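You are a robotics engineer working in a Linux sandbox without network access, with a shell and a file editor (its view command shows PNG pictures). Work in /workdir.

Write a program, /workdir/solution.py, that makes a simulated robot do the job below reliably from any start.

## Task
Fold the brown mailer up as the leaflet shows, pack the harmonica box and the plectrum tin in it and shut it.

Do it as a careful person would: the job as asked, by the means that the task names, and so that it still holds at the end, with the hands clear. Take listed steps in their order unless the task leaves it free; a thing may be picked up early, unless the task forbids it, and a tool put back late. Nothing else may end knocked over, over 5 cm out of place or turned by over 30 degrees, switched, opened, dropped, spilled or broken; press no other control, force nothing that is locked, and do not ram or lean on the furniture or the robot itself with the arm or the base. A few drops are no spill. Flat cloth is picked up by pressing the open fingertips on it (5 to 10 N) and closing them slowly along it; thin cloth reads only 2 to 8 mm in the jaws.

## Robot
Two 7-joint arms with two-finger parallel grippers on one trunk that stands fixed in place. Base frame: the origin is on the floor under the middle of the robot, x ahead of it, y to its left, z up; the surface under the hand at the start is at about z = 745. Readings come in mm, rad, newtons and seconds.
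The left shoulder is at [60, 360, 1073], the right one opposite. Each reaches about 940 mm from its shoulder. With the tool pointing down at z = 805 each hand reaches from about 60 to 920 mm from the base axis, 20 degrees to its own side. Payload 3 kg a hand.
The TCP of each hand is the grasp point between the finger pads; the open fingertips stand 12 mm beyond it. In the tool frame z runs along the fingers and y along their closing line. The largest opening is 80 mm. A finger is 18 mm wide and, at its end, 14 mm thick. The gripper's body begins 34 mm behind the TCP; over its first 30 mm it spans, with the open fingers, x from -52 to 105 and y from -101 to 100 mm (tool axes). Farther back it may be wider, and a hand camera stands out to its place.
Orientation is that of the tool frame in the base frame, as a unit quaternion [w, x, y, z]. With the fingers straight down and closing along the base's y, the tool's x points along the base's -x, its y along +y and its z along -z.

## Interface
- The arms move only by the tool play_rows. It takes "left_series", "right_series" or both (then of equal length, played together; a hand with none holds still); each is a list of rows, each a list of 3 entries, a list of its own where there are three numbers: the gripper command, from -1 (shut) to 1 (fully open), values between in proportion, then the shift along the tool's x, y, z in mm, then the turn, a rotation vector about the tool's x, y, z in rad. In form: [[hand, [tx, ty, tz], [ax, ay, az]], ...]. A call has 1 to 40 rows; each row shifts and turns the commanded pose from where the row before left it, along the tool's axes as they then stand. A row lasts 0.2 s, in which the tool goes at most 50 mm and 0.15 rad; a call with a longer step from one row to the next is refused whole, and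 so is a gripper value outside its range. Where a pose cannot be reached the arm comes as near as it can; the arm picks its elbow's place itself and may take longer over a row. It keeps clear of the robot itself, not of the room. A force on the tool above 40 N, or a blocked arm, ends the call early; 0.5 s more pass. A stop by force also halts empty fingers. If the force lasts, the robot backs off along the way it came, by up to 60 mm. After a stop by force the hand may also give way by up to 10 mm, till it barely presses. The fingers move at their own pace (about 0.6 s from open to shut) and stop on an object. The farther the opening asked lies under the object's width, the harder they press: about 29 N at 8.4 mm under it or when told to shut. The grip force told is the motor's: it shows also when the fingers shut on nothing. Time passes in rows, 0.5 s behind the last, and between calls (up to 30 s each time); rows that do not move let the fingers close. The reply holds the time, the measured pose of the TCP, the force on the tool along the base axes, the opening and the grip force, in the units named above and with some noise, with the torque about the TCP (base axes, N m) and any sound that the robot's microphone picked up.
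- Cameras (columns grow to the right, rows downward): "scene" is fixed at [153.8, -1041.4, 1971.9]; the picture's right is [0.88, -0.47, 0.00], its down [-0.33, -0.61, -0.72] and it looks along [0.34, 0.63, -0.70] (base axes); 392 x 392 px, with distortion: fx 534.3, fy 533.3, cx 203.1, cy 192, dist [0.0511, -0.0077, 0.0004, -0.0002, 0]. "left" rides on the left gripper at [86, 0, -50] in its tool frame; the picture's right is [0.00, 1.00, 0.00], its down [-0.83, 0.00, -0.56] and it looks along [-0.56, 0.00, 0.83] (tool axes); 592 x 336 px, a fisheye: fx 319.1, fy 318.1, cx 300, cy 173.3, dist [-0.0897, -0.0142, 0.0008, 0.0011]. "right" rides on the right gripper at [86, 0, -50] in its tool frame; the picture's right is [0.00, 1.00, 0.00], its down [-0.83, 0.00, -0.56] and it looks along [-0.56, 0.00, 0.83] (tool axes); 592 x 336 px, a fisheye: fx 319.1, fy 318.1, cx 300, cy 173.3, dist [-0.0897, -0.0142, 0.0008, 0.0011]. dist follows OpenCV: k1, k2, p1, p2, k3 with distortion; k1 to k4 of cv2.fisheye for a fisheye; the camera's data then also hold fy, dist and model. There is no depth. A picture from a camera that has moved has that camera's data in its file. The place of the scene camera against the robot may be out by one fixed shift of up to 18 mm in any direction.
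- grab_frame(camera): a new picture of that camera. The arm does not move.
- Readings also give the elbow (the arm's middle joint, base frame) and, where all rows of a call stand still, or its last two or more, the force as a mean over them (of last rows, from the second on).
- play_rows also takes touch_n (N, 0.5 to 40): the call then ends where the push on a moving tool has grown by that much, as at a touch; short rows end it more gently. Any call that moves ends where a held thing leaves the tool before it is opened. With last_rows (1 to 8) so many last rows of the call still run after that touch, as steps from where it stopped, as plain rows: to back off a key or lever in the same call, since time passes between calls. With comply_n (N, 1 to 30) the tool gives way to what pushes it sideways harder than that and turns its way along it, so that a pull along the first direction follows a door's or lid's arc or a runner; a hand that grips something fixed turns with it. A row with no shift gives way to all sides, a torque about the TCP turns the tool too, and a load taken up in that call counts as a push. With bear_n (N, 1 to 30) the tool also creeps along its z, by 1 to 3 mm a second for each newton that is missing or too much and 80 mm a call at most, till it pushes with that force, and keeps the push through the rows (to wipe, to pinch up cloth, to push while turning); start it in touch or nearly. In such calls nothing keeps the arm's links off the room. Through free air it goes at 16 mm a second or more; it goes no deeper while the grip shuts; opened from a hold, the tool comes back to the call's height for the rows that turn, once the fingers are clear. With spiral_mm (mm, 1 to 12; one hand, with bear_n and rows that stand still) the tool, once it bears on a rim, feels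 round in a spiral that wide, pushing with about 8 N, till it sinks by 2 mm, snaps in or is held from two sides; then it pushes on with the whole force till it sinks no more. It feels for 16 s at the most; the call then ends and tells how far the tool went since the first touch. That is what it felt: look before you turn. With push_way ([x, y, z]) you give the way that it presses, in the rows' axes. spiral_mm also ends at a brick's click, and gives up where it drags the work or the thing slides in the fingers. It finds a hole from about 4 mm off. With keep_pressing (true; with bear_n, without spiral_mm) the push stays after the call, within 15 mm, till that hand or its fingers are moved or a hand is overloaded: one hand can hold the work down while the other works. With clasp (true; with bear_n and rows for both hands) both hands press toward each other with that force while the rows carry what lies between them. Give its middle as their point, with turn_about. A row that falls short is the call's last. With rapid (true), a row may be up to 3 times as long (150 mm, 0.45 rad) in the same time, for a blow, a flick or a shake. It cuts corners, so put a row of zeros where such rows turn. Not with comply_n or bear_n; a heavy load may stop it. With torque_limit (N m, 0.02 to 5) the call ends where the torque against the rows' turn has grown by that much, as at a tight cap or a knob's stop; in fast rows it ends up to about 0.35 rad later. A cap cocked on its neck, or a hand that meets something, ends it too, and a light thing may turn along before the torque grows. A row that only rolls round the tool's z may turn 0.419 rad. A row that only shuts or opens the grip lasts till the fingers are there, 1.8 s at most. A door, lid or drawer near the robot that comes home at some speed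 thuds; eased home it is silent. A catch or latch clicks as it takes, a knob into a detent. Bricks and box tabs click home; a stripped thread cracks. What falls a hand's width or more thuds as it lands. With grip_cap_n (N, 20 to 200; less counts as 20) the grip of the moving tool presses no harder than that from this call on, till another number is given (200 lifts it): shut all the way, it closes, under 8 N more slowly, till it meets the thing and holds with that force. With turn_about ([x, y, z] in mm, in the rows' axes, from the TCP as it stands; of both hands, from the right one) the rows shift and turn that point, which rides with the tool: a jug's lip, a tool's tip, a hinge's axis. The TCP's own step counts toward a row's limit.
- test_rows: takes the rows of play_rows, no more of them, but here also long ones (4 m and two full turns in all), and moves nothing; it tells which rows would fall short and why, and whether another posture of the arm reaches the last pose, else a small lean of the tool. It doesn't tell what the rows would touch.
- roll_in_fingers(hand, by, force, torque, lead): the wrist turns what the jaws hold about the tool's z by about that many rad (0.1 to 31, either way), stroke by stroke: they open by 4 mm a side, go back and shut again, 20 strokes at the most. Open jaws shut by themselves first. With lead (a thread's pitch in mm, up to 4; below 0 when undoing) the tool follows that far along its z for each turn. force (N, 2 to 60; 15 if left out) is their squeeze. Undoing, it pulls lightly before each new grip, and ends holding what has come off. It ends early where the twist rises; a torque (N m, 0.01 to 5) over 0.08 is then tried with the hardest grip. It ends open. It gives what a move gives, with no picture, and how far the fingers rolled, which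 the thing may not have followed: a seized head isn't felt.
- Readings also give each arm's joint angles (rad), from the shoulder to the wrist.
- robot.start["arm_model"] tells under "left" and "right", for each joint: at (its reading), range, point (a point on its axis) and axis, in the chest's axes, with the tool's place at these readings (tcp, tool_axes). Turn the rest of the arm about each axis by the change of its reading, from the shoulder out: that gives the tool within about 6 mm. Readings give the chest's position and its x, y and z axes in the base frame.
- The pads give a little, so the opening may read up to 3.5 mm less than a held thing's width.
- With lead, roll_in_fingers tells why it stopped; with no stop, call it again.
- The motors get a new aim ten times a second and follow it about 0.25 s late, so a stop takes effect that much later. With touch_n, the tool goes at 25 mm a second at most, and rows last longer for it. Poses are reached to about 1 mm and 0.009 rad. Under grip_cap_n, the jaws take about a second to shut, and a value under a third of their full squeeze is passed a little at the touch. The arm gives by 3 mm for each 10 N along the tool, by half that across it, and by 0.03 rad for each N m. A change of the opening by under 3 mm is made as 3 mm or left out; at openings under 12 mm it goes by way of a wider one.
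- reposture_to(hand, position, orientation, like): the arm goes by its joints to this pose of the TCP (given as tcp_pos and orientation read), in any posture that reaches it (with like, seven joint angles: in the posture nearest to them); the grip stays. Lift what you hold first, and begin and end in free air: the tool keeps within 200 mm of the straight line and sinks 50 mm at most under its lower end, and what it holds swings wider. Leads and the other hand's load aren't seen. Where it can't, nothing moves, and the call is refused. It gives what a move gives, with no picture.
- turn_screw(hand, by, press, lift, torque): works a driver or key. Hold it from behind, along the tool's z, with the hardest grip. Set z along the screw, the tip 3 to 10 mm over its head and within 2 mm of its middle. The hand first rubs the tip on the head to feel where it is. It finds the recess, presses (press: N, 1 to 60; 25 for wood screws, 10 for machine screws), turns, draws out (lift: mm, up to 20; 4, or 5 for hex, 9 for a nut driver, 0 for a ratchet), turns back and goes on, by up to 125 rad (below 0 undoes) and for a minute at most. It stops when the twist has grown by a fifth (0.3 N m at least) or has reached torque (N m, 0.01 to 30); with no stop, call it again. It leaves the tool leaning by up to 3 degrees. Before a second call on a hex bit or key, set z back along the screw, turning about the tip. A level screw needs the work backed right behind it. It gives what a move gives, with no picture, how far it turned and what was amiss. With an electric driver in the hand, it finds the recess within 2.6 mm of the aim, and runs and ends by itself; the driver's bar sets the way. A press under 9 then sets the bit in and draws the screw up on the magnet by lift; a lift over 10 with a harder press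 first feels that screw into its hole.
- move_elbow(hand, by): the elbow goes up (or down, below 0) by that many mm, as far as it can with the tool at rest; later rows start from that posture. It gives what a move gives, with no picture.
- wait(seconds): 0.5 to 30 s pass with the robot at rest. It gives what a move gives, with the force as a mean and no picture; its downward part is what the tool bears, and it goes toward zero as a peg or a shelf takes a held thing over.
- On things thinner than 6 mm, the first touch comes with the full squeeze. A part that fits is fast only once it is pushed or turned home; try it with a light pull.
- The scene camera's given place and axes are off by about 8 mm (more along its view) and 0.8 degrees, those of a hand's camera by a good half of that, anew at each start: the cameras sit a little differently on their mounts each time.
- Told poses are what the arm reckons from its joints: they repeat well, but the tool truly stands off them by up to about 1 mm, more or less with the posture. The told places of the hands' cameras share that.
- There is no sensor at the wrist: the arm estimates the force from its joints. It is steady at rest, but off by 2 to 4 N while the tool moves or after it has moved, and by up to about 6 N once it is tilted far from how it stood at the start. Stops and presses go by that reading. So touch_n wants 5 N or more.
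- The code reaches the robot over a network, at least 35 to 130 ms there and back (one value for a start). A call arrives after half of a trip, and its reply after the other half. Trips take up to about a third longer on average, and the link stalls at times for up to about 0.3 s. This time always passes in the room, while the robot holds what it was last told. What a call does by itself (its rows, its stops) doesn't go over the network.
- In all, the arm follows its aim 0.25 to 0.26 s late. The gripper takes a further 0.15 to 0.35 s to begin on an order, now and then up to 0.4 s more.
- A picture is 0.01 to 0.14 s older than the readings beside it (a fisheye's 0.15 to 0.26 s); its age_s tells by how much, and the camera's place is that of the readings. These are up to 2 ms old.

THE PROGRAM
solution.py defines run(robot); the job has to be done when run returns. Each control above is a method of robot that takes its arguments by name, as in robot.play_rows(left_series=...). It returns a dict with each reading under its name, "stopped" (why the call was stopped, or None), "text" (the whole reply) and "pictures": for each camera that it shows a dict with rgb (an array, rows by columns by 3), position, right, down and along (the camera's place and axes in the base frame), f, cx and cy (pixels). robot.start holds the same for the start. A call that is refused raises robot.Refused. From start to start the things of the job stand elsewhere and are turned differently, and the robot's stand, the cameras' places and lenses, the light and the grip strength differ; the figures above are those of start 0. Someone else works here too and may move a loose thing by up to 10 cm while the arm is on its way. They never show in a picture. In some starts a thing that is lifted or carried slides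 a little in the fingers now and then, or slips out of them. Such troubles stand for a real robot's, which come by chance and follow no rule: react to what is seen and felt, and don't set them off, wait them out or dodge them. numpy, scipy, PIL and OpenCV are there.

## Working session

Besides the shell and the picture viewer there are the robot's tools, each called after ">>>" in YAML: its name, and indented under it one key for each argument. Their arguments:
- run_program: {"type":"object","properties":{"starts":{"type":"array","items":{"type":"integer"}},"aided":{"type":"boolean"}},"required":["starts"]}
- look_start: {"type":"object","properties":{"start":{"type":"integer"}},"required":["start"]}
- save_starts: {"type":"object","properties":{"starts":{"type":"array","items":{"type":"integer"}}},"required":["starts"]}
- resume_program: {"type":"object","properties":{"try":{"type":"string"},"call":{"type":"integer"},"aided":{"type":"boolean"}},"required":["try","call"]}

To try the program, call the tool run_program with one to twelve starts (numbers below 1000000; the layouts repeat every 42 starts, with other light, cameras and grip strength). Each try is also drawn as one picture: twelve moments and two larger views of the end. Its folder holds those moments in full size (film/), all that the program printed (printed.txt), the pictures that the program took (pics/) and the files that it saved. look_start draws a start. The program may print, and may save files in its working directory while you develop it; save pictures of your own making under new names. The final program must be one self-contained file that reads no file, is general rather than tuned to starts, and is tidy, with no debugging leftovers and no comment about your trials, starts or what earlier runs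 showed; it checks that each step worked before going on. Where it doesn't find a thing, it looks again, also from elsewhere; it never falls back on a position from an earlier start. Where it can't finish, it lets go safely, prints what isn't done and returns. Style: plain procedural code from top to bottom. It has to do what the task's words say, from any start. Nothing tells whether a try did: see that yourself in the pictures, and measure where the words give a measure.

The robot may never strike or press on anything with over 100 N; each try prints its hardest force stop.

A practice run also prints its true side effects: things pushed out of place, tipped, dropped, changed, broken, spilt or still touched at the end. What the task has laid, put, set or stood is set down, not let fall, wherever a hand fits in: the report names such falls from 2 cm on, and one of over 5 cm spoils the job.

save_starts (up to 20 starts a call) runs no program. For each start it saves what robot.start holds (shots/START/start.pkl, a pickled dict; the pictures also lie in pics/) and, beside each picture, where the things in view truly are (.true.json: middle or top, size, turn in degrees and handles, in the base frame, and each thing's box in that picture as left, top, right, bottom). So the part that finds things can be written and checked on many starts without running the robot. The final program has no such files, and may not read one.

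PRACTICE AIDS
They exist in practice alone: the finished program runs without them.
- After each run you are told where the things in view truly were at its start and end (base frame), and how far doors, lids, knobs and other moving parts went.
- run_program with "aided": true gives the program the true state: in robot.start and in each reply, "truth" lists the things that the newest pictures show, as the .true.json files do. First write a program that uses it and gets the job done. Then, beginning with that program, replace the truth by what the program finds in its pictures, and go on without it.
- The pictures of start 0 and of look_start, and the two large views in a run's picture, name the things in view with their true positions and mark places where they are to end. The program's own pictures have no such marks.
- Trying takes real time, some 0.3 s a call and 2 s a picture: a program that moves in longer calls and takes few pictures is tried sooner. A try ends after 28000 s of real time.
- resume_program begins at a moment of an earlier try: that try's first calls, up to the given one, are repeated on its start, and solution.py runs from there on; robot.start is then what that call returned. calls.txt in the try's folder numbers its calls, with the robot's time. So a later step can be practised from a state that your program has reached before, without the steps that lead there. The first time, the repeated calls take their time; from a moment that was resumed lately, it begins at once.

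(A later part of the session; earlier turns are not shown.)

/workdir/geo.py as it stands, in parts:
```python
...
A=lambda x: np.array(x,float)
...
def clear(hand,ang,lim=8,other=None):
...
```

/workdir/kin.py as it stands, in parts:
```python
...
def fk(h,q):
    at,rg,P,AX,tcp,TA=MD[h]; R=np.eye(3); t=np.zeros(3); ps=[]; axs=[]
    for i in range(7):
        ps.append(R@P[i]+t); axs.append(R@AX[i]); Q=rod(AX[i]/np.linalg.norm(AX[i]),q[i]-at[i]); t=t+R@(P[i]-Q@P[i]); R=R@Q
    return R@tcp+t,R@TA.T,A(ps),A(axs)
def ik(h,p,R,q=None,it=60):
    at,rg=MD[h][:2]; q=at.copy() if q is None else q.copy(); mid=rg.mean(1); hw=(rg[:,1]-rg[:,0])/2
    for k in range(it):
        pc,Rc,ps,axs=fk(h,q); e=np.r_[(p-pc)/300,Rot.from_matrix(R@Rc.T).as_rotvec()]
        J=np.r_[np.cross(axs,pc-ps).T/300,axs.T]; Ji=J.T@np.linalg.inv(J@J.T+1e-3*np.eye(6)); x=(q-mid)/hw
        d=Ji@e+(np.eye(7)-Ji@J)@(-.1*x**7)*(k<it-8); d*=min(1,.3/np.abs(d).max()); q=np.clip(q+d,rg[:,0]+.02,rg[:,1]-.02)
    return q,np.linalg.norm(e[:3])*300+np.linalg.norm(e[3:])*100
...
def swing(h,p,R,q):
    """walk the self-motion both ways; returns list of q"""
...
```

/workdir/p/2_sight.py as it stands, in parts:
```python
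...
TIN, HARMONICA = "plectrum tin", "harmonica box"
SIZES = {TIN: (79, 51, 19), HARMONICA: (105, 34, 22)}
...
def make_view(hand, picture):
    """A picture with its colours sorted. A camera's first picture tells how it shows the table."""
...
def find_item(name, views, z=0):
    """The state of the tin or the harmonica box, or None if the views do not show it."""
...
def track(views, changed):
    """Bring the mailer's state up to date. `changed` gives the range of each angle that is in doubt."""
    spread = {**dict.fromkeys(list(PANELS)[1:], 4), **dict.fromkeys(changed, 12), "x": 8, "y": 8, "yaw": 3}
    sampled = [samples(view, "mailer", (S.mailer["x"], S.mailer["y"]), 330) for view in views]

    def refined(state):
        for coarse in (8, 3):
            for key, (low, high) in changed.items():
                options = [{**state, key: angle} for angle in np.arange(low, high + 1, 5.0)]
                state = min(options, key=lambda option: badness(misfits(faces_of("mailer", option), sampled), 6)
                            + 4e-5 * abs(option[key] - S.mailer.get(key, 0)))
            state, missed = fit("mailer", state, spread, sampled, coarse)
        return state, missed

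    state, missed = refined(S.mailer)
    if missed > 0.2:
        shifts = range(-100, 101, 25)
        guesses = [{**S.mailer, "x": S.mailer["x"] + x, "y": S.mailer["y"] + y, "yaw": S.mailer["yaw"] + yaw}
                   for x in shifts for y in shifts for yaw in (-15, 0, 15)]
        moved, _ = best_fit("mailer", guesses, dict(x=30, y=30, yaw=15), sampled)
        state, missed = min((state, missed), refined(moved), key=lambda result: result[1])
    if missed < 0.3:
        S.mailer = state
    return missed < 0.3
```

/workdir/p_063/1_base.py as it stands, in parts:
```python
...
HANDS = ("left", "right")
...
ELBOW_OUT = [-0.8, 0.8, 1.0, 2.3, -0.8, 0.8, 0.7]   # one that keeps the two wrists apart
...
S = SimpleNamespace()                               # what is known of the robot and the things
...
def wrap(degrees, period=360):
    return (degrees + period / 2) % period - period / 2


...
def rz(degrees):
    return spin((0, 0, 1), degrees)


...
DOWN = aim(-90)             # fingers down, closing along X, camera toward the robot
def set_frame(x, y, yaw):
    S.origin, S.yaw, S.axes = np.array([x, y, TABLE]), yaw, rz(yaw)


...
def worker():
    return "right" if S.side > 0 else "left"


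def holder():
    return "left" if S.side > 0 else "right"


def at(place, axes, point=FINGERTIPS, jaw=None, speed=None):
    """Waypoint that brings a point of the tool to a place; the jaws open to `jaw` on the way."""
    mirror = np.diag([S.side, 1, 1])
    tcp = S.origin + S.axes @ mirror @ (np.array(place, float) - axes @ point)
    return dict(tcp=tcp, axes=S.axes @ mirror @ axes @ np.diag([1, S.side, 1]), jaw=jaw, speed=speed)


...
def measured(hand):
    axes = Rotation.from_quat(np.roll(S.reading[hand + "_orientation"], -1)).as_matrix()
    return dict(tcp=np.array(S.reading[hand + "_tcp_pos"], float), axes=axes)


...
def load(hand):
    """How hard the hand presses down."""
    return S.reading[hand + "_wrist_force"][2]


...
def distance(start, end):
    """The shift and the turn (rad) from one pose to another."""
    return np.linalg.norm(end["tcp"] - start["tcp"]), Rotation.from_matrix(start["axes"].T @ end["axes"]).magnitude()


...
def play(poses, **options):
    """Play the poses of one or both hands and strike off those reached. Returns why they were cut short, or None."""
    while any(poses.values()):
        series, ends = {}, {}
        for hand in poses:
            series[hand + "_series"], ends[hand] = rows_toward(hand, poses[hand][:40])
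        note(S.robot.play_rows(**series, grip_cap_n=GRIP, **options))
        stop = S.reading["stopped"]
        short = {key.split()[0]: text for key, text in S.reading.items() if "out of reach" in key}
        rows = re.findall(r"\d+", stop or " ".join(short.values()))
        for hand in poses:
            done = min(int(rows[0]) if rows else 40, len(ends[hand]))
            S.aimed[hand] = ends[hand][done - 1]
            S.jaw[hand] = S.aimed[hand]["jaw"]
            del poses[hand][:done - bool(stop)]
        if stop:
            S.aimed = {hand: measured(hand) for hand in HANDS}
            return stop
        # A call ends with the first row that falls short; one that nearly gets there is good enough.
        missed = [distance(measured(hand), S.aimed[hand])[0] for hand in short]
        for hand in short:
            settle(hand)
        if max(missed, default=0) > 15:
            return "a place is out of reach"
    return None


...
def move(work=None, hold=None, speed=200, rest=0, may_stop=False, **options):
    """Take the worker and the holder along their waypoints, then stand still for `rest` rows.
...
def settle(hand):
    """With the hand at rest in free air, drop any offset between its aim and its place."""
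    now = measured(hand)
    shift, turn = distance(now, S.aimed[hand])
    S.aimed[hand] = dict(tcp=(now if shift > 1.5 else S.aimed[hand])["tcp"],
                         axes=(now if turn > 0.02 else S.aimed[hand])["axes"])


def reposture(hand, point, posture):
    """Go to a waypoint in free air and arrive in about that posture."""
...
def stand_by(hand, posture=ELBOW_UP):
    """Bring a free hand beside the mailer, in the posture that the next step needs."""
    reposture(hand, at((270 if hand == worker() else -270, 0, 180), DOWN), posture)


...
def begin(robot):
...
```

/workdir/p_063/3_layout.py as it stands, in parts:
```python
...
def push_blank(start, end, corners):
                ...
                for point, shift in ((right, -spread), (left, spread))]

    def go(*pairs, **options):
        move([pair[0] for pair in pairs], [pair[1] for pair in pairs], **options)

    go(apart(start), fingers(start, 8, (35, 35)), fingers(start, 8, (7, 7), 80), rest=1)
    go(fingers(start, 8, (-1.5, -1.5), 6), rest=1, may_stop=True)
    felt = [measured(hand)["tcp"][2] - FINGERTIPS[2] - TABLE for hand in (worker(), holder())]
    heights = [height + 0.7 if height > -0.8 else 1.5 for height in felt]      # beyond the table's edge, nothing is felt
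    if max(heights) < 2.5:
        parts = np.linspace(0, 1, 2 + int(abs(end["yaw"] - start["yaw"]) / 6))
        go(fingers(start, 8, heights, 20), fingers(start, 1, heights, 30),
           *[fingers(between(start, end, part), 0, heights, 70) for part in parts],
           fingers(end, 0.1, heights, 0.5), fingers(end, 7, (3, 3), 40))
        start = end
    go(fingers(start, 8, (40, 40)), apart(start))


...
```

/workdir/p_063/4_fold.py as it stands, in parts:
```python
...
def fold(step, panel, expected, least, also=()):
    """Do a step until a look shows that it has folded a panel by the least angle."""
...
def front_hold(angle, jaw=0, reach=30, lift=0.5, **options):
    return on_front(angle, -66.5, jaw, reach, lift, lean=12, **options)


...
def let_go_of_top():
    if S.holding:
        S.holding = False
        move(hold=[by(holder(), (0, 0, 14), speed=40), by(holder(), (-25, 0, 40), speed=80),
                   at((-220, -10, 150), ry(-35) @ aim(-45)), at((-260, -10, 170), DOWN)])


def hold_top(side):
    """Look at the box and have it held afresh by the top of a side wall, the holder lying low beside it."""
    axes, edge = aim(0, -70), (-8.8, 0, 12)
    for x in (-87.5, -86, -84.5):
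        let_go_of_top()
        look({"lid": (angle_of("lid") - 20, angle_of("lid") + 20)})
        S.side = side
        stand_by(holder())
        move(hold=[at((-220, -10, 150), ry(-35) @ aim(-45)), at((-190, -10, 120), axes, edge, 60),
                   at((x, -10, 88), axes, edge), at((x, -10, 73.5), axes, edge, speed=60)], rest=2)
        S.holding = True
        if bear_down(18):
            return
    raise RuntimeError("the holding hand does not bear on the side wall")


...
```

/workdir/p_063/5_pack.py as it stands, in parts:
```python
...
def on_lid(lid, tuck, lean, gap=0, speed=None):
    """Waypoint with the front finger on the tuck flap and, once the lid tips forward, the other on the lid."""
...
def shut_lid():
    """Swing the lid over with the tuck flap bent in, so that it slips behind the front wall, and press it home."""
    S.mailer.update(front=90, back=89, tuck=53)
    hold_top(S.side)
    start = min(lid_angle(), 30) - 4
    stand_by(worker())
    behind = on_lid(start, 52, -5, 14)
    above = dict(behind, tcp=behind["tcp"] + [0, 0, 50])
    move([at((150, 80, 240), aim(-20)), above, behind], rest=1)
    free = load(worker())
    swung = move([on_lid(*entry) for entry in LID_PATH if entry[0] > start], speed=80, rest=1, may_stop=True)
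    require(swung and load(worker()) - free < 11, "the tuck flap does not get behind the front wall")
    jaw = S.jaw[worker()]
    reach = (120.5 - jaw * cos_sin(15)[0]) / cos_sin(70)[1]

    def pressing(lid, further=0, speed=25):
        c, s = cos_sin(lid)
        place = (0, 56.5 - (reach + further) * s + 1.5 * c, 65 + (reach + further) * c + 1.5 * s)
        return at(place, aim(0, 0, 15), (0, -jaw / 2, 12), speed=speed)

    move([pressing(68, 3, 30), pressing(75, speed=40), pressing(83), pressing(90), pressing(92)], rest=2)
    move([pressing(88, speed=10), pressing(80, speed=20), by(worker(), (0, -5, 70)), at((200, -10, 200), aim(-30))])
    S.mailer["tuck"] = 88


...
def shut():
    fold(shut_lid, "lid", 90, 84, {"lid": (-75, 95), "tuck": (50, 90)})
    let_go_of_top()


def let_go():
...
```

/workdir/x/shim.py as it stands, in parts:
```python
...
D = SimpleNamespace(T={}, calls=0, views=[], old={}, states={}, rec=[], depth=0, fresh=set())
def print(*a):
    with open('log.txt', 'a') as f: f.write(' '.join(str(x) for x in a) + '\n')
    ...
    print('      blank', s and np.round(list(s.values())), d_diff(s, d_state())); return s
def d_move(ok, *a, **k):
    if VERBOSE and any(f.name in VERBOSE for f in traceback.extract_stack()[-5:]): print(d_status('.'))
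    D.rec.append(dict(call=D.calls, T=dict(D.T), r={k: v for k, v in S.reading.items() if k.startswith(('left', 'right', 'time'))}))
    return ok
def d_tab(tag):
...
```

```bash
cd /workdir && cat > /tmp/rp.py <<'EOF'
import sys; sys.path.insert(0,'/workdir')
from kin import *
np.set_printoptions(suppress=True,precision=1,linewidth=200)
OUT=A([-0.8, 0.8, 1.0, 2.3, -0.8, 0.8, 0.7]); UP=A([0.1, 0.15, 0.1, 2.0, 0.0, 1.0, 0.2])
def aim(azimuth,pitch=0,roll=0): return Rot.from_euler('z',azimuth,degrees=True).as_matrix()@np.diag([1.,-1,-1])@Rot.from_euler('y',-pitch,degrees=True).as_matrix()@Rot.from_euler('x',roll,degrees=True).as_matrix()
Q=Rot.from_euler('z',-90,degrees=True).as_matrix()
for c,X,Z,az,pit in (((460,0),-270,180,-90,0),((460,100),-270,180,-90,0),((460,100),-225,180,-90,0),((460,100),-200,200,-135,10),((460,100),-160,170,-135,10)):
    O=A([*c,745]); R=Q@aim(az,pit); p=O+Q@A([X,0 if az==-90 else -40,Z])-12*R[:,2]
    q,e=ik('left',p,R,OUT); sw=swing('left',p,R,q); dd=[np.linalg.norm(s-OUT) for s in sw]; q1=sw[int(np.argmin(dd))]
    print(c,X,'seeded',q,'%.0f'%e,'nearest',q1,'%.1f'%min(dd))
    for q0 in (A([-0.9,-0.8,1.,2.6,0.7,1.1,-1.4]),UP):
        R0=Q@aim(-150); q0,_=ik('left',O+Q@A([-190,-30,250])-12*R0[:,2],R0,q0)
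        P=[]
        for t in np.linspace(0,1,7):
            pp,RR,_,_=fk('left',q0+t*(q1-q0)); P.append((Q.T@(pp+12*RR[:,2]-O)).astype(int).tolist())
        print('    ',q0,P)
EOF
python3 /tmp/rp.py
```

```text
(460, 0) -270 seeded [-1.7  0.5  1.9  2.6 -0.7  0.8  0.7] 0 nearest [-1.6  0.8  1.8  2.6 -1.   1.   0.9] 1.2
     [-0.8 -0.8  1.1  2.6  0.8  1.2 -1.2] [[-190, -30, 249], [-243, -51, 191], [-273, -73, 153], [-285, -82, 132], [-282, -74, 125], [-272, -45, 139], [-270, 0, 179]]
     [ 0.2 -0.3  0.2  2.6  0.1  0.9 -0.7] [[-190, -30, 249], [-237, -41, 171], [-267, -65, 111], [-272, -87, 76], [-260, -86, 73], [-250, -54, 107], [-270, 0, 179]]
(460, 100) -270 seeded [-1.9  0.6  1.9  2.6 -0.8  0.9  0.6] 0 nearest [-1.8  0.9  1.8  2.6 -1.   1.1  0.7] 1.4
     [-0.9 -0.8  1.   2.6  0.7  1.1 -1.4] [[-190, -30, 249], [-235, -65, 182], [-256, -96, 139], [-260, -109, 116], [-255, -95, 111], [-252, -55, 129], [-270, 0, 179]]
     [ 0.1 -0.4  0.1  2.7  0.   0.9 -0.9] [[-190, -30, 249], [-241, -51, 170], [-267, -86, 105], [-264, -112, 65], [-242, -106, 59], [-233, -62, 95], [-270, 0, 179]]
(460, 100) -225 seeded [-1.8  0.6  1.9  2.6 -0.8  0.9  0.7] 0 nearest [-1.7  0.9  1.8  2.6 -1.   1.1  0.8] 1.3
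     [-0.9 -0.8  1.   2.6  0.7  1.1 -1.4] [[-190, -30, 249], [-229, -63, 183], [-246, -93, 140], [-245, -104, 116], [-234, -92, 111], [-222, -54, 129], [-225, 0, 179]]
     [ 0.1 -0.4  0.1  2.7  0.   0.9 -0.9] [[-190, -30, 249], [-234, -49, 172], [-255, -81, 109], [-248, -105, 69], [-223, -102, 62], [-204, -62, 97], [-225, 0, 179]]
(460, 100) -200 seeded [-1.9  1.   1.9  2.8 -1.1  1.   0.1] 0 nearest [-1.9  1.1  1.9  2.8 -1.2  1.1  0.1] 1.7
     [-0.9 -0.8  1.   2.6  0.7  1.1 -1.4] [[-190, -30, 249], [-236, -84, 166], [-247, -135, 118], [-236, -159, 96], [-212, -149, 97], [-193, -104, 128], [-199, -39, 199]]
     [ 0.1 -0.4  0.1  2.7  0.   0.9 -0.9] [[-190, -30, 249], [-242, -72, 147], [-260, -133, 74], [-236, -177, 38], [-190, -174, 43], [-164, -118, 97], [-199, -39, 199]]
(460, 100) -160 seeded [-1.8  0.8  1.8  2.8 -1.1  0.8  0.2] 0 nearest [-1.7  1.   1.8  2.8 -1.2  0.9  0.3] 1.5
     [-0.9 -0.8  1.   2.6  0.7  1.1 -1.4] [[-190, -30, 249], [-238, -75, 172], [-254, -117, 122], [-244, -138, 92], [-216, -131, 84], [-180, -95, 107], [-160, -39, 169]]
     [ 0.1 -0.4  0.1  2.7  0.   0.9 -0.9] [[-190, -30, 249], [-238, -62, 156], [-258, -111, 83], [-239, -150, 40], [-194, -155, 35], [-155, -112, 77], [-160, -39, 169]]
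```

```bash
cd /workdir && cat > x/e.py <<'EOF'
def survey():
    for (x, y), side, variant in [(p, s, v) for p, s in (((464, 102), 1), ((485, 93), 1), ((467, -104), -1)) for v in 'ABC']:
        set_frame(x, y, -90); S.origin[2] += 15; S.side = side
        h = holder(); J = lambda: np.array(S.reading[h + '_joint angles'])
        stand_by(worker()); reposture(h, at((-190, -30, 250), aim(-150)), [-0.9,-0.8,1.0,2.6,0.7,1.1,-1.4]); o = J()
        point = at((-160, -30, 170), aim(-135, 10))
        t0 = S.reading['time_s']
        reposture(h, at((-225 if variant == 'B' else -270, 0, 180), DOWN), ELBOW_OUT); a = J(); t1 = S.reading['time_s']
        reposture(h, point, ELBOW_OUT) if variant == 'C' else move(hold=point)
        b = J()
        move(hold=[front_hold(72, 70, 50, 70, facing=82), front_hold(82, 10), front_hold(92, facing=94.5)], rest=1)
        print(x, y, side, variant, o, a, b, J(), '%.1f s' % (t1 - t0))
        move(hold=[front_hold(72, 70, 50, 70, facing=82), point])
    raise RuntimeError('end')
EOF
./mk extra=x/e.py
```

```text
(no output)
```

>>> run_program:
  starts: [423]
  aided: true

```text
start 423: the program ran to its end; ended at 144 s after 54 calls; force stops 0; side effects: none; picture: runs/065_start423/film.png
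truly, at the start (base frame, mm): brown mailer middle [449.0, 72.0, 746.0], turned -65.0 degrees; harmonica box middle [575.0, 368.0, 756.0], turned -69.0 degrees; brown mailer inside top [453.0, 74.0, 748.0], turned -65.0 degrees; plectrum tin middle [693.0, -99.0, 754.0], turned -31.0 degrees; brown mailer left lid wing middle [564.0, 238.0, 746.0], turned to 0.0 degrees (shut 90.0, open 0.0); brown mailer left back ear middle [481.0, 209.0, 746.0], turned to 0.0 degrees (shut 90.0, open 0.0); brown mailer left inner wall middle [368.0, 243.0, 746.0], turned to 0.0 degrees (shut 90.0, open 0.0); brown mailer left wall top middle [383.0, 212.0, 746.0], turned to 0.0 degrees (shut 90.0, open 0.0); brown mailer left outer wall middle [398.0, 181.0, 746.0], turned to -0.0 degrees (shut 90.0, open 0.0); brown mailer lid middle [607.0, 147.0, 746.0], turned to -0.0 degrees (shut 90.0, open 0.0); brown mailer right inner wall middle [530.0, -99.0, 746.0], turned to 0.0 degrees (shut 90.0, open 0.0); brown mailer back wall middle [529.0, 110.0, 746.0], turned to -0.0 degrees (shut 90.0, open 0.0); brown mailer tuck flap middle [682.0, 182.0, 746.0], turned to -0.0 degrees (shut 90.0, open 0.0); brown mailer right wall top middle [515.0, -68.0, 746.0], turned to 0.0 degrees (shut 90.0, open 0.0); brown mailer right outer wall middle [500.0, -36.0, 746.0], turned to -0.0 degrees (shut 90.0, open 0.0); brown mailer left front ear middle [324.0, 135.0, 746.0], turned to -0.0 degrees (shut 90.0, open 0.0)
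truly, at the end (base frame, mm): brown mailer middle [449.0, 72.0, 746.0], turned -65.0 degrees; harmonica box middle [575.0, 368.0, 756.0], turned -69.0 degrees; brown mailer inside top [453.0, 74.0, 748.0], turned -65.0 degrees; plectrum tin middle [693.0, -99.0, 754.0], turned -31.0 degrees; reel nut middle [390.0, -305.0, 752.0], turned -90.0 degrees; reel table middle [465.0, -320.0, 752.0], turned -90.0 degrees; brown mailer left back ear middle [481.0, 209.0, 746.0], turned to 0.0 degrees (shut 90.0, open 0.0); brown mailer left outer wall middle [398.0, 181.0, 746.0], turned to -0.0 degrees (shut 90.0, open 0.0); brown mailer back wall middle [529.0, 110.0, 746.0], turned to -0.0 degrees (shut 90.0, open 0.0); brown mailer left wall top middle [383.0, 212.0, 746.0], turned to 0.0 degrees (shut 90.0, open 0.0); playback head middle [340.0, -385.0, 765.0], turned -90.0 degrees; guide roller middle [475.0, -400.0, 754.0], turned -90.0 degrees; roller cap middle [410.0, -400.0, 751.0], turned -90.0 degrees; brown mailer left lid wing middle [564.0, 238.0, 746.0], turned to 0.0 degrees (shut 90.0, open 0.0); brown mailer left inner wall middle [368.0, 243.0, 746.0], turned to 0.0 degrees (shut 90.0, open 0.0); brown mailer lid middle [607.0, 147.0, 746.0], turned to -0.0 degrees (shut 90.0, open 0.0)
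truly, parts that move: brown mailer left lid wing turns from 90 (shut) to 0 (open) degrees: 0 at the start, 0 to 0 on the way, 0 at the end; brown mailer left back ear turns from 90 (shut) to 0 (open) degrees: 0 at the start, 0 to 0 on the way, 0 at the end; brown mailer left inner wall turns from 90 (shut) to 0 (open) degrees: 0 at the start, 0 to 0 on the way, 0 at the end; brown mailer left wall top turns from 90 (shut) to 0 (open) degrees: 0 at the start, 0 to 0 on the way, 0 at the end; brown mailer left outer wall turns from 90 (shut) to 0 (open) degrees: -0 at the start, -0 to -0 on the way, -0 at the end; brown mailer lid turns from 90 (shut) to 0 (open) degrees: -0 at the start, -0 to -0 on the way, -0 at the end; brown mailer right inner wall turns from 90 (shut) to 0 (open) degrees: 0 at the start, 0 to 0 on the way, 0 at the end; brown mailer back wall turns from 90 (shut) to 0 (open) degrees: -0 at the start, -0 to -0 on the way, -0 at the end
```

```bash
cd /workdir && cat runs/065*/log.txt | cut -c1-220
```

```text
#### step 0 survey from call 0
464 102 1 A [-0.8 -0.7  0.9  2.6  0.7  1.1 -1.4] [-0.  -0.2  0.   2.7 -0.   0.7 -0. ] [ 0.3 -0.3 -0.   2.8  0.2  0.5 -0.7] [ 0.8  0.3 -0.3  2.6  1.   0.4 -1.9] 2.6 s
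464 102 1 B [-0.8 -0.7  0.9  2.6  0.6  1.1 -1.4] [-1.6  1.2  1.8  2.6 -1.2  1.4  0.9] [-1.6  1.4  1.8  2.7 -1.4  1.3  0.3] [-1.2  1.4  1.3  2.6 -1.6  1.1 -0.3] 4.2 s
464 102 1 C [-0.8 -0.7  0.9  2.6  0.6  1.1 -1.4] [-0.  -0.2  0.   2.7  0.   0.7 -0. ] [-1.7  1.   1.8  2.7 -1.2  1.   0.2] [-1.1  1.1  1.2  2.6 -1.4  0.8 -0.3] 2.6 s
485 93 1 A [-0.8 -0.7  1.   2.6  0.6  1.1 -1.4] [-0.  -0.2  0.   2.6  0.   0.7 -0. ] [ 0.2 -0.3  0.   2.8  0.2  0.5 -0.7] [ 0.6  0.3 -0.1  2.6  0.8  0.3 -1.8] 2.7 s
485 93 1 B [-0.8 -0.7  1.   2.6  0.6  1.1 -1.4] [-1.6  1.2  1.8  2.5 -1.2  1.4  0.9] [-1.6  1.3  1.7  2.7 -1.4  1.3  0.3] [-1.2  1.4  1.3  2.5 -1.6  1.1 -0.3] 4.0 s
485 93 1 C [-0.8 -0.7  1.   2.6  0.6  1.1 -1.4] [-0.  -0.2  0.   2.6  0.   0.7 -0. ] [-1.6  0.9  1.8  2.7 -1.1  0.9  0.2] [-1.1  1.1  1.2  2.5 -1.4  0.8 -0.3] 2.6 s
467 -104 -1 A [-0.8 -0.7  0.9  2.6  0.6  1.1 -1.4] [-0.  -0.2  0.   2.7  0.   0.7 -0. ] [ 0.3 -0.3 -0.   2.8  0.2  0.5 -0.7] [ 0.8  0.3 -0.3  2.6  1.   0.3 -1.9] 2.6 s
467 -104 -1 B [-0.8 -0.7  0.9  2.6  0.6  1.1 -1.4] [-1.6  1.2  1.8  2.6 -1.2  1.4  0.9] [-1.6  1.4  1.8  2.7 -1.4  1.3  0.3] [-1.2  1.4  1.3  2.6 -1.6  1.1 -0.3] 4.2 s
467 -104 -1 C [-0.8 -0.7  0.9  2.6  0.6  1.1 -1.4] [-0.  -0.2  0.   2.7  0.   0.7 -0. ] [-1.7  1.   1.8  2.7 -1.2  1.   0.2] [-1.1  1.1  1.2  2.6 -1.4  0.8 -0.3] 2.6 s
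54 144s FAILED end
survey:1582 < run:1707
```

```bash
cd /workdir && python3 - <<'EOF'
s=open('p/1_base.py').read()
s=s.replace('''    reposture(hand, at((270 if hand == worker() else -270, 0, 180), DOWN), posture)
''','''    point = at((270 if hand == worker() else -270, 0, 180), DOWN)
    point["tcp"][1] = np.clip(point["tcp"][1], -325, 325)       # right before its shoulder, an elbow can't go out
    reposture(hand, point, posture)
''')
s=s.replace('''        for hand in short:
            settle(hand)
''','''        for hand in poses:
            if hand in short or distance(measured(hand), S.aimed[hand])[1] > 0.1:
                settle(hand)
''')
open('p/1_base.py','w').write(s)
s=open('p/3_layout.py').read()
s=s.replace('''    heights = [height + 0.7 if height > -0.8 else 1.5 for height in felt]      # beyond the table's edge, nothing is felt
    if max(heights) < 2.5:''','''    heights = [height + 1.3 if height > -0.8 else 1.7 for height in felt]      # beyond the table's edge, nothing is felt
    if max(felt) < 1.8:''').replace("0, heights, 70) for part","0, heights, 50) for part")
open('p/3_layout.py','w').write(s)
s=open('p/2_sight.py').read()
s=s.replace("    if missed > 0.2:\n","    if missed > 0.1:\n").replace("    if missed < 0.3:\n        S.mailer = state\n    return missed < 0.3","    if missed < 0.2:\n        S.mailer = state\n    return missed < 0.2")
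open('p/2_sight.py','w').write(s)
s=open('x/shim.py').read()
s=s.replace('''def d_move(ok, *a, **k):
''','''def d_move(ok, *a, **k):
    for h in HANDS:
        if distance(measured(h), S.aimed[h])[1] > 0.05: print('   ~~ turn', D.calls, h, '%.3f' % distance(measured(h), S.aimed[h])[1])
''')
open('x/shim.py','w').write(s)
EOF
python3 /tmp/s.py 063 | cut -c1-220; python3 /tmp/h.py 063 | cut -c1-220; python3 /tmp/fb.py 1 063 | cut -c1-200
```

```text
063_start423 l
063_start444 l
063_start445 l
063_start447 l
063_start449 l
063_start450 l
063_start451 l
063_start452 l
063_start453 l
063_start454 l
063_start461 l
063_start423 l  24s X 89.0 88.8>88.8 z 64.1>64.1 F 15>13 t 89>89 tiltmax 0
063_start423 l  33s X 89.1 88.0>88.4 z 64.1>64.1 F 20>22 t 89>89 tiltmax 0
063_start423 r  24s X 87.1 87.0>87.1 z 66.1>66.1 F 18>16 t 81>81 tiltmax 0
063_start423 r  22s X 86.8 86.8>86.9 z 66.1>66.0 F 16>16 t 81>81 tiltmax 0
063_start444 l  24s X 86.3 85.5>85.7 z 66.2>66.2 F 18>15 t 89>89 tiltmax 0
063_start444 l  30s X 86.3 86.1>86.0 z 66.1>66.1 F 20>20 t 89>89 tiltmax 0
063_start444 r  24s X 87.5 88.6>88.4 z 64.3>64.3 F 20>19 t 88>88 tiltmax 0
063_start444 r  25s X 89.3 89.1>88.9 z 64.5>64.6 F 20>16 t 88>88 tiltmax 0
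063_start445 l  26s X 89.2 89.6>89.2 z 63.9>63.8 F 20>20 t 90>90 tiltmax 0
063_start445 l  36s X 87.0 87.1>88.7 z 65.6>63.9 F 19>19 t 90>90 tiltmax 0
063_start445 r  30s X 86.9 86.0>86.0 z 65.6>65.6 F 18>19 t 88>88 tiltmax 0
063_start445 r  22s X 86.6 86.3>90.4 z 65.7>63.7 F 16>11 t 88>88 tiltmax 0
063_start447 l  23s X 87.9 88.0>87.8 z 64.3>64.3 F 19>16 t 88>88 tiltmax 0
063_start447 l  44s X 87.7 87.9>88.0 z 64.2>64.2 F 18>25 t 88>88 tiltmax 0
063_start447 r  27s X 86.7 88.0>87.7 z 64.4>64.2 F 13>18 t 87>87 tiltmax 0
063_start447 r  23s X 86.9 88.0>87.7 z 64.3>64.2 F 15>17 t 87>87 tiltmax 0
063_start449 l  26s X 88.5 87.7>87.6 z 64.3>64.5 F 20>20 t 90>90 tiltmax 0
063_start449 l  26s X 88.8 88.6>88.7 z 64.3>64.3 F 20>25 t 90>90 tiltmax 0
063_start449 l  32s X 88.7 88.1>88.3 z 64.4>64.4 F 20>19 t 90>90 tiltmax 0
063_start449 r  25s X 86.9 87.9>89.0 z 62.8>62.9 F 22>25 t 88>88 tiltmax 0
063_start449 r  24s X 87.4 88.7>88.9 z 63.0>63.0 F 21>18 t 88>88 tiltmax 0
063_start449 r  23s X 87.0 88.3>88.6 z 62.7>63.0 F 23>23 t 88>88 tiltmax 0
063_start450 l  25s X 85.4 85.4>86.5 z 66.0>66.0 F 16>17 t 89>89 tiltmax 0
063_start450 l  33s X 85.7 86.4>86.3 z 65.7>65.7 F 20>19 t 89>89 tiltmax 0
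063_start450 r  26s X 89.3 88.5>88.4 z 64.0>64.0 F 18>18 t 88>88 tiltmax 0
063_start450 r  24s X 89.5 88.7>88.7 z 64.3>64.3 F 19>19 t 88>88 tiltmax 0
063_start450 r  23s X 88.8 88.2>88.0 z 64.0>64.1 F 20>21 t 88>88 tiltmax 0
063_start451 l  25s X 88.8 88.5>88.5 z 63.7>63.9 F 18>18 t 90>90 tiltmax 0
063_start451 l  26s X 86.2 84.8>88.1 z 65.3>63.3 F 20>20 t 90>90 tiltmax 0
063_start451 l  32s X 86.8 86.0>86.2 z 65.2>65.2 F 22>23 t 90>90 tiltmax 0
063_start451 r  29s X 87.3 88.6>88.6 z 64.1>64.1 F 17>17 t 88>88 tiltmax 0
063_start451 r  23s X 86.4 88.5>89.2 z 64.2>64.2 F 18>20 t 88>88 tiltmax 0
063_start451 r  20s X 87.4 88.7>88.7 z 63.8>63.9 F 19>19 t 88>88 tiltmax 0
063_start452 l  26s X 86.7 87.8>88.6 z 64.2>64.2 F 19>18 t 90>90 tiltmax 0
063_start452 l  26s X 88.3 88.2>88.4 z 64.0>63.9 F 19>22 t 90>90 tiltmax 0
063_start452 l  34s X 88.3 88.1>89.3 z 63.8>63.8 F 19>18 t 90>90 tiltmax 0
063_start452 r  28s X 86.6 86.0>85.8 z 66.0>66.0 F 18>17 t 88>88 tiltmax 0
063_start452 r  23s X 87.5 88.3>87.9 z 64.2>64.2 F 15>16 t 88>88 tiltmax 0
063_start452 r  21s X 86.7 88.4>88.5 z 64.3>64.1 F 15>18 t 88>88 tiltmax 0
063_start453 l  25s X 85.5 85.2>85.2 z 65.9>65.8 F 14>16 t 89>89 tiltmax 0
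063_start453 l  31s X 85.5 85.3>85.1 z 65.8>65.8 F 18>18 t 89>89 tiltmax 0
063_start453 r  27s X 89.5 89.2>88.8 z 64.1>64.3 F 16>18 t 87>87 tiltmax 0
063_start453 r  23s X 88.5 88.5>89.0 z 64.1>64.3 F 19>18 t 87>87 tiltmax 0
063_start454 l  25s X 88.3 88.3>88.2 z 64.3>64.3 F 18>19 t 90>90 tiltmax 0
063_start454 l  32s X 86.1 86.0>86.0 z 66.0>66.0 F 16>14 t 90>90 tiltmax 0
063_start454 r  25s X 88.7 88.3>88.3 z 64.3>64.3 F 20>20 t 88>88 tiltmax 0
063_start454 r  24s X 87.6 87.7>88.7 z 64.2>64.3 F 22>18 t 88>88 tiltmax 0
063_start461 l  25s X 88.4 88.3>88.2 z 65.2>65.2 F 18>18 t 88>88 tiltmax 0
063_start461 l  31s X 88.3 88.4>88.2 z 65.3>65.3 F 16>17 t 88>88 tiltmax 0
063_start461 r  25s X 86.1 85.9>85.9 z 66.0>66.0 F 18>18 t 88>88 tiltmax 0
063_start461 r  21s X 86.1 88.9>89.1 z 64.4>64.2 F 12>13 t 88>88 tiltmax 0
423 1,-0,0(0.16) cal -1,-0,0(0.16) p -2,0,-1(0.00) h 2,-2,0(0.00) | -1,-0,0(0.04) | -1,-0,0(0.03) | -1,-0,0(0.05)
442 -2,-5,0(0.16) cal 0,0,0(0.16) p -0,-7,1(0.00) h -2,1,1(0.00) | -0,-0,0(0.01) | -0,0,-0(0.00)
444 -1,-1,-1(0.06) cal 1,0,-0(0.06) p 1,-2,-0(0.29) h -0,-2,1(0.00) | 1,0,-0(0.01) | 1,0,-0(0.01) | 1,1,0(0.01)
445 6,-0,1(0.23) cal 2,-1,0(0.23) p -5,-1,-0(0.06) h -4,1,1(0.00) | 0,-1,-1(0.02) | -1,-1,-0(0.01)
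447 2,1,-0(0.20) cal 0,-2,0(0.20) p 4,-3,0(0.39) h -4,-2,1(0.00) | -0,-1,0(0.02) | -0,-0,0(0.01)
449 3,1,-1(0.13) cal -1,1,-0(0.13) p -4,-2,-1(0.00) h 0,-2,1(0.00) | -0,0,0(0.02) | 1,0,0(0.00)
450 1,1,0(0.03) cal -1,-0,-0(0.03) p 3,-3,-1(0.00) h 1,0,-1(0.00) | -1,-1,-0(0.02) | -1,-1,-0(0.02) | -1,0,-0(0.01)
451 0,3,-0(0.17) cal 1,1,-0(0.17) p 2,-3,-0(0.32) h -1,-4,-1(0.00) | 1,1,-0(0.03) | -0,1,-0(0.01)
452 1,-0,1(0.23) cal 1,-1,0(0.23) p -1,1,-0(0.05) h 14,0,-3(0.00) | -0,-1,0(0.02) | -0,-1,0(0.02) | -0,-0,0(0.01)
453 -1,-4,-0(0.25) cal 0,-0,-0(0.25) p 2,-2,0(0.26) h -1,-1,0(1.00) | 0,-0,0(0.03) | -0,-0,-0(0.02)
454 1,3,0(0.10) cal 1,0,-0(0.10) p 1,3,1(0.00) h -1,-1,0(0.00) | 0,0,-0(0.03) | -0,0,-0(0.02) | 0,0,0(0.02)
461 1,-3,0(0.09) cal -1,-1,0(0.09) p 4,2,0(0.00) h -0,2,0(0.00) | -1,-1,0(0.04) | 1,-1,1(0.02)
```

```bash
cd /workdir && cat /tmp/s.py; cat > /tmp/it.py <<'EOF'
"""it.py DIR runs...: item finder on stored views"""
import sys,pickle,glob,os
os.environ['OMP_NUM_THREADS']=os.environ['OPENBLAS_NUM_THREADS']='1'
import numpy as np,cv2
from multiprocessing import Pool
src=''.join(open(f).read() for f in sorted(glob.glob('/workdir/%s/[0-9]_*.py'%sys.argv[1]))); exec(src)
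cv2.setNumThreads(1); np.set_printoptions(precision=1,suppress=True)
_bf=best_fit; M=[]
def best_fit(*a):
    o=_bf(*a); M.append(o[1]); return o
def one(d):
    V=pickle.load(open(d+'/views.pkl','rb')); st=pickle.load(open(d+'/states.pkl','rb')); out=[]
    if 1 not in st: return out
    class R: start=dict(left_tcp_pos=[0,0,0],right_tcp_pos=[0,0,0],left_orientation=[1,0,0,0],right_orientation=[1,0,0,0])
    begin(R); views=[make_view(v['hand'],v['pic']) for v in V[:4]]; S.top=st[1]['top']; S.mount=st[1]['mount']
    def test(n,views,t,i,z):
        M.clear(); s=find_item(n,views,z)
        e=np.r_[rz(t['yaw'])[:2,:2].T@[s['x']-t['centre'][0],s['y']-t['centre'][1]],wrap(s['yaw']-t['yaw'],180)] if s else np.full(3,np.nan)
        out.append(dict(run=d[-12:],i=i,n=n,z=z,e=e,m=min(M,default=9),kind='survey' if i==0 else 'in' if z else 'near'))
    for n in SIZES: test(n,views,V[3]['truth'][n],0,0)
    for i,v in enumerate(V):
        if i<4 or 'changed' in v or v['pic']['position'][2]>745+290: continue
        for n in SIZES:
            t=v['truth'][n]
            if n in v['fresh'] and np.hypot(*(np.array(t['centre'][:2])-v['pic']['position'][:2]))<150 and t['tilt']<3: test(n,[make_view(v['hand'],v['pic'])],t,i,3*(t['centre'][2]>(755.5 if n==TIN else 757.5)))
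    return out
D=sorted(sum([glob.glob('/workdir/runs/%s*'%a) for a in sys.argv[2:]],[]))
with Pool(4) as p: R=sum(p.map(one,D,1),[])
for n in SIZES:
    for k in ('survey','near','in'):
        Q=[r for r in R if r['n']==n and r['kind']==k]; E=np.array([r['e'] for r in Q]); m=[r['m'] for r in Q if r['m']<0.4]
        print(n,k,len(Q),'none',int(np.isnan(E[:,0]).sum()),'rms',np.sqrt(np.nanmean(E**2,0)),'missed',np.round(np.percentile(m,[50,90,100])*100))
for r in R:
    if not np.abs(r['e']).max()<6: print(r['run'],r['i'],r['n'][:4],r['kind'],r['e'],'%.2f'%r['m'])
EOF
python3 /tmp/it.py p_063 062 063; python3 /tmp/it.py p 062 063
```

```text
import sys,pickle,glob,numpy as np
from scipy.spatial.transform import Rotation as Rot
for d in sorted(sum([glob.glob('/workdir/runs/%s*'%a) for a in sys.argv[1:]],[])):
    try: rec=pickle.load(open(d+'/rec.pkl','rb')); st=pickle.load(open(d+'/states.pkl','rb'))[7]
    except: continue
    h='right' if st['side']>0 else 'left'; s=d[-12:]+' '+h[0]
    for e in [e for e in rec if e['call']>st['calls']][1:5]:
        r=e['r']; R=Rot.from_quat(np.roll(r[h+'_orientation'],-1)).as_matrix(); m=e['T']['brown mailer']
        Q=Rot.from_euler('z',m['yaw'],degrees=True).as_matrix(); O=np.array([*m['centre'][:2],745])
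        p=Q.T@(np.array(r[h+'_tcp_pos'])+R@[0,0,12]-O); F=Q.T@r[h+'_wrist_force']
        if p[2]<120: s+=' | %d y%.1f z%.1f w%.0f F%d,%d L%.0f T%.0f B%.0f F%.0f m%.0f,%.0f'%(e['call'],p[1],p[2],r[h+'_grip_width'],F[1],F[2],*[e['T'][k]['now'] for k in ('lid','tuck flap','back wall','front wall')],m['centre'][0],m['yaw'])
    print(s)
plectrum tin survey 24 none 0 rms [2.8 2.8 0.7] missed [0. 0. 1.]
plectrum tin near 42 none 1 rms [1.4 1.4 0.5] missed [1. 4. 8.]
plectrum tin in 63 none 0 rms [1.4 1.7 1.7] missed [ 0.  3. 23.]
harmonica box survey 24 none 0 rms [3.  1.7 0.6] missed [0. 0. 0.]
harmonica box near 40 none 0 rms [1.1 1.4 0.4] missed [0. 0. 1.]
harmonica box in 20 none 0 rms [1.5 1.3 0.3] missed [0. 0. 0.]
062_start432 0 harm survey [10.9 -1.2 -0.5] 0.00
062_start461 28 plec in [ 1.7 -6.  11.9] 0.23
063_start442 0 plec survey [ 0.5 -7.1  1.5] 0.00
063_start451 32 plec near [nan nan nan] 9.00
plectrum tin survey 24 none 0 rms [2.9 2.8 0.6] missed [0. 0. 0.]
plectrum tin near 42 none 1 rms [1.4 1.4 0.5] missed [1. 4. 8.]
plectrum tin in 63 none 0 rms [1.5 1.7 1.7] missed [ 0.  3. 23.]
harmonica box survey 24 none 0 rms [3.9 1.7 0.6] missed [0. 0. 0.]
harmonica box near 40 none 0 rms [1.1 1.4 0.4] missed [0. 1. 1.]
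harmonica box in 20 none 0 rms [1.5 1.3 0.3] missed [0. 0. 0.]
062_start432 0 harm survey [11.1 -1.1 -1. ] 0.00
062_start461 28 plec in [ 1.6 -5.9 12. ] 0.23
063_start442 0 plec survey [-0.1 -7.1  1.3] 0.00
063_start451 32 plec near [nan nan nan] 9.00
063_start452 0 harm survey [13.4  0.2  0.8] 0.00
```

```bash
cd /workdir && sed -i "s/h='right' if st\['side'\]>0 else 'left'/h='right' if st['side']>0 else 'left'/; s/\[1:5\]:/:/" /tmp/s.py && python3 /tmp/s.py 063 | cut -c1-220; tail -12 runs/063_start445/log.txt | cut -c1-200;  tail -12 runs/063_start452/log.txt | cut -c1-200
```

```text
063_start423 l | 307 y-17.0 z77.6 w64 F-5,2 L68 T108 B89 F90 m461,-90 | 308 y-37.9 z56.8 w63 F-1,0 L90 T90 B89 F89 m461,-90
063_start444 l | 292 y-16.8 z78.0 w64 F-2,1 L65 T111 B90 F90 m525,-89 | 293 y-37.5 z57.1 w64 F0,3 L90 T90 B90 F89 m524,-89
063_start445 l | 271 y-17.4 z78.2 w63 F-2,2 L64 T111 B91 F90 m476,-91 | 272 y-34.5 z57.2 w63 F0,3 L89 T90 B91 F89 m471,-87
063_start447 l | 287 y-17.1 z79.0 w64 F-4,5 L64 T111 B90 F90 m486,-88 | 288 y-36.9 z57.1 w64 F-1,3 L90 T90 B90 F89 m484,-87
063_start449 l | 324 y-16.7 z78.3 w64 F-3,1 L65 T111 B89 F90 m530,-85 | 325 y-36.3 z56.7 w63 F-3,2 L90 T90 B89 F89 m528,-84
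063_start450 l | 291 y-17.1 z78.1 w64 F0,0 L-70 T63 B90 F90 m463,-90 | 292 y-39.2 z56.3 w64 F0,0 L-70 T63 B90 F90 m463,-90 | 307 y-17.2 z77.2 w64 F-2,1 L66 T110 B90 F90 m463,-90 | 308 y-37.8 z56.7 w64 F0,2 L90 T90 B90 F8
063_start451 l | 301 y-15.7 z78.3 w64 F-2,1 L65 T111 B90 F90 m528,-92 | 302 y-36.2 z57.0 w63 F0,2 L90 T90 B90 F89 m527,-92 | 317 y-13.8 z78.3 w63 F0,0 L90 T90 B91 F89 m527,-92 | 318 y-36.3 z56.6 w63 F0,1 L90 T89 B91 F89 
063_start452 l | 315 y-18.2 z77.3 w63 F-4,2 L66 T110 B90 F90 m482,-88 | 316 y-38.3 z56.8 w63 F0,4 L90 T90 B90 F89 m481,-88 | 332 y-15.8 z77.7 w63 F0,0 L90 T90 B91 F89 m481,-88 | 333 y-38.6 z56.2 w63 F0,1 L90 T89 B91 F89 
063_start453 l | 270 y-16.2 z78.0 w64 F-2,0 L65 T110 B89 F90 m481,-92 | 271 y-37.4 z56.5 w63 F0,0 L90 T90 B89 F89 m480,-91
063_start454 l | 298 y-16.5 z77.8 w64 F-3,1 L66 T111 B90 F90 m486,-90 | 299 y-36.6 z56.8 w63 F0,0 L90 T90 B90 F89 m485,-89
063_start461 l | 274 y-18.6 z78.6 w64 F-3,5 L66 T108 B90 F90 m458,-87 | 275 y-39.3 z56.6 w63 F0,4 L91 T89 B90 F89 m457,-86
      item harm -0.1,1.6,-0.3 true [713.0, 335.0, 756.0] 0
254 607s pick- harm |l w33.0 |r F1,2,17 e-1,3,7
255 614s carry- |l w33.0 |r F1,1,17 e-1,3,7
256 616s carry- |l F-3,-1,6 w33.0 |r F1,1,17 e-1,3,7
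      item harm 1.2,0.7,-0.4 true [458.0, 49.0, 759.0] 0
#### step 7 shut from call 260
      seen ok 0.07 -0.1,-1.6,0.3 
268 641s   hold_top- |r F1,0,17 e-1,2,6
273 661s shut_lid- |r F0,1,16 e-1,2,6 > L=89 T=90 M-3,-3,0 y3 t0
      seen ok 0.06 1.2,-0.7,-0.7 L 90/89; T 90/90
DONE
277 668s end > F=89 B=91 L=89 T=90 lfe=90 lbe=90 lw=94 lo=90 lt=90 li=90 rfe=90 rbe=90 rw=94 ro=90 rt=88 ri=92 [array([-7., 30., 12.]), array([ -2., -18.,  14.])]
      item harm 0.9,-0.0,-0.4 true [464.0, 89.0, 759.0] 0
#### step 7 shut from call 303
      seen ok 0.10 0.5,-1.9,0.1 
312 707s   hold_top- |r F7,1,15 e0,2,6
317 726s shut_lid- |r F6,1,15 e0,2,6 > L=90 T=90
      seen ok 0.05 0.5,-1.4,0.5 L 83/90; T 90/90
      seen ok 0.15 -0.2,-1.1,0.4 
329 750s   hold_top- |r F6,-3,20 e0,2,7
334 766s shut_lid- |r F8,-2,19 e0,3,7
      seen ok 0.07 1.3,-1.3,0.6 L 86/90; T 87/89
DONE
338 773s end > F=89 B=91 L=90 T=89 lfe=90 lbe=90 lw=96 lo=90 lt=90 li=90 rfe=90 rbe=90 rw=95 ro=90 rt=88 ri=92 [array([-1., 30., 12.]), array([ -1., -16.,  14.])]
```

```bash
cd /workdir && grep -n "fold_tuck" -A60 runs/063_start450/log.txt | cut -c1-170; ./rc 063_start450 283 293 | cut -c1-170; for d in runs/063_*; do echo $d $(grep -h "hold_top\|pack\|carry\|pick\|seen" $d/log.txt | grep -o " L=-[0-9]*\| T=[0-9]*"); done
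```

```text
79:231 560s fold_tuck |l F-2,3,17 e0,2,6
80-      seen ok 0.10 0.2,-1.3,0.0 L -50/-54
81-#### step 5 pack_tin from call 233
82-      seen ok 0.10 0.7,-0.9,0.0 
83-241 583s hold_top |l F0,2,20 e0,2,6
84-      item plec -2.2,-2.1,-0.0 true [632.0, -267.0, 754.0] 0
85-247 594s pick plec |l F0,4,19 e0,1,6 |r w50.4
86-248 598s carry |l F-1,3,19 e0,2,6 |r w50.4
87-249 600s carry |l F0,3,19 e0,1,6 |r w50.4
88-      item plec 1.4,-1.2,0.2 true [462.0, 68.0, 757.0] 0
89-      item plec 0.3,-2.0,-2.5 true [492.0, 68.0, 757.0] 0
90-#### step 6 pack_harmonica from call 258
91-      seen ok 0.09 0.5,-1.4,-0.1 
92-267 635s hold_top- |r F2,2,18 e0,1,7 > L=-56
93-      item harm -0.5,0.8,-0.2 true [624.0, 290.0, 756.0] 0
94-273 647s pick- harm |l w33.1 |r F1,2,17 e0,1,7
95-274 651s carry- |l w33.1 |r F0,2,18 e0,2,7
96-275 653s carry- |l w33.1 |r F0,2,17 e0,2,7
97-      item harm -1.5,0.4,0.0 true [445.0, 71.0, 759.0] 0
98-#### step 7 shut from call 279
99-      seen ok 0.11 0.8,-1.3,-0.2 
100-288 679s   hold_top- |r F2,3,19 e0,2,7
101-293 699s shut_lid- |r F1,2,19 e0,2,7 > T=63
102-      seen ok 0.01 1.1,-1.6,-0.3 L -54/-57
103-      seen ok 0.12 1.0,-1.2,-0.3 lw 86/94
104-304 722s   hold_top- |r F2,2,20 e0,2,7
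105-309 741s shut_lid- |r F2,2,21 e0,2,7 > L=90 T=90
106-      seen ok 0.04 0.9,-1.0,-0.5 L 90/90; T 90/90; lw 86/94
107-DONE
108-313 748s end > F=89 B=91 L=90 T=90 lfe=90 lbe=90 lw=94 lo=90 lt=89 li=90 rfe=90 rbe=90 rw=94 ro=90 rt=88 ri=91 [array([ 2., 30., 12.]), array([  0., -17.,  14.])]
frame [463.  72. 745.] -90.0
285 674s l(-189,-31,251)w80 r(85,-12,82)w60 M0,0,1 y-90 t0 ri=91 rt=88 ro=90 rbe=90 rfe=90 li=90 lbe=90 lw=94 lt=89 lo=90 lfe=90 F=89 B=89 rw=94 L=-56 T=53
286 676s l(-189,-31,251)w80 r(86,-11,73)w60 M-1,0,1 y-90 t0 
287 678s l(-189,-31,251)w80 r(85,-11,72)w60 F1,3,13 M-1,0,1 y-90 t0 
288 679s l(-189,-31,251)w80 r(85,-10,73)w60 F2,3,19 M-1,0,1 y-90 t0 
290 686s l(2,194,161)w29 r(85,-10,73)w60 F1,2,19 M-1,0,1 y-90 t0 L=-70 T=63
291 692s l(0,-17,78)w64 r(85,-10,73)w60 F1,2,19 M-1,0,1 y-90 t0 
292 695s l(1,-39,56)w64 r(85,-10,73)w60 F1,2,19 M-1,0,1 y-90 t0 
293 699s l(-199,-11,200)w64 r(85,-10,73)w60 F1,2,19 M-1,0,1 y-90 t0 L=-57
runs/063_start423 L=-56
runs/063_start442
runs/063_start444 L=-56
runs/063_start445 L=-57
runs/063_start447
runs/063_start449
runs/063_start450 L=-56
runs/063_start451
runs/063_start452 L=-56
runs/063_start453
runs/063_start454
runs/063_start461 L=-57
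```

```bash
cd /workdir && python3 - <<'EOF'
s=open('p/5_pack.py').read()
s=s.replace('''    move([at((150, 80, 240), aim(-20)), above, behind], rest=1)
''','''    move([at((150, 80, 240), aim(-20), jaw=behind["jaw"]), above], rest=3)
    move(behind, rest=1)
''').replace("on_lid(start, 52, -5, 14)","on_lid(start, 52, -5, 17)")
s=s.replace('''    S.mailer["tuck"] = 88
''','''    let_go_of_top()
    S.mailer["tuck"] = 88
''').replace('''    fold(shut_lid, "lid", 90, 84, {"lid": (-75, 95), "tuck": (50, 90)})
    let_go_of_top()
''','''    fold(shut_lid, "lid", 90, 80, {"lid": (-75, 95), "tuck": (50, 90)})
''')
open('p/5_pack.py','w').write(s)
s=open('p/4_fold.py').read()
s=s.replace("for x in (-87.5, -86, -84.5):","for x in (-87, -85.5, -84):")
open('p/4_fold.py','w').write(s)
EOF
python3 dry.py 3 22 2>&1 | tail -8 | cut -c1-200; ./mk
```

```text
  push [358.  95. -90.] (1, 1)
The mailer is folded, packed and shut.
  536s roll_inner_wall:1274 hands=5.53@11; roll_inner_wall:1277 hands=5.35@0; flatten_top:1290 hands=5.50@10; flatten_top:1292 hands=5.99@1; latch_inner_wall:1303 hands=4.44@1; latch_inner_wall:1304 h
## 22 480.0 275.0 [np.float64(570.0), np.float64(-25.0), -90]
  park harmonica box {'x': np.int64(732), 'y': np.int64(192), 'yaw': -90}
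  push [558. -25. -90.] (1, 1)
The mailer is folded, packed and shut.
  509s roll_inner_wall:1274 hands=5.53@11; roll_inner_wall:1277 hands=5.35@0; flatten_top:1290 hands=5.50@10; flatten_top:1292 hands=5.99@1; latch_inner_wall:1303 hands=4.44@1; latch_inner_wall:1304 h
```

```bash
cd /workdir; ls runs | tail -3; ./mk; grep -n "rest=3\|let_go_of_top()" p/5_pack.py; tail -3 solution.py | cut -c1-100; grep -c "def survey" solution.py
```

```text
063_start461
064_start423
065_start423
84:    move([at((150, 80, 240), aim(-20), jaw=behind["jaw"]), above], rest=3)
99:    let_go_of_top()
def d_rel(tag, panel='front wall', h='right'):
    S.robot.grab_frame(camera=h); m = measured(h); t = D.T[panel]
    print(d_status(tag), 'w%.1f' % opening(h), m['axes'].T @ (np.array(t['centre']) - m['tcp']), t['
1
```

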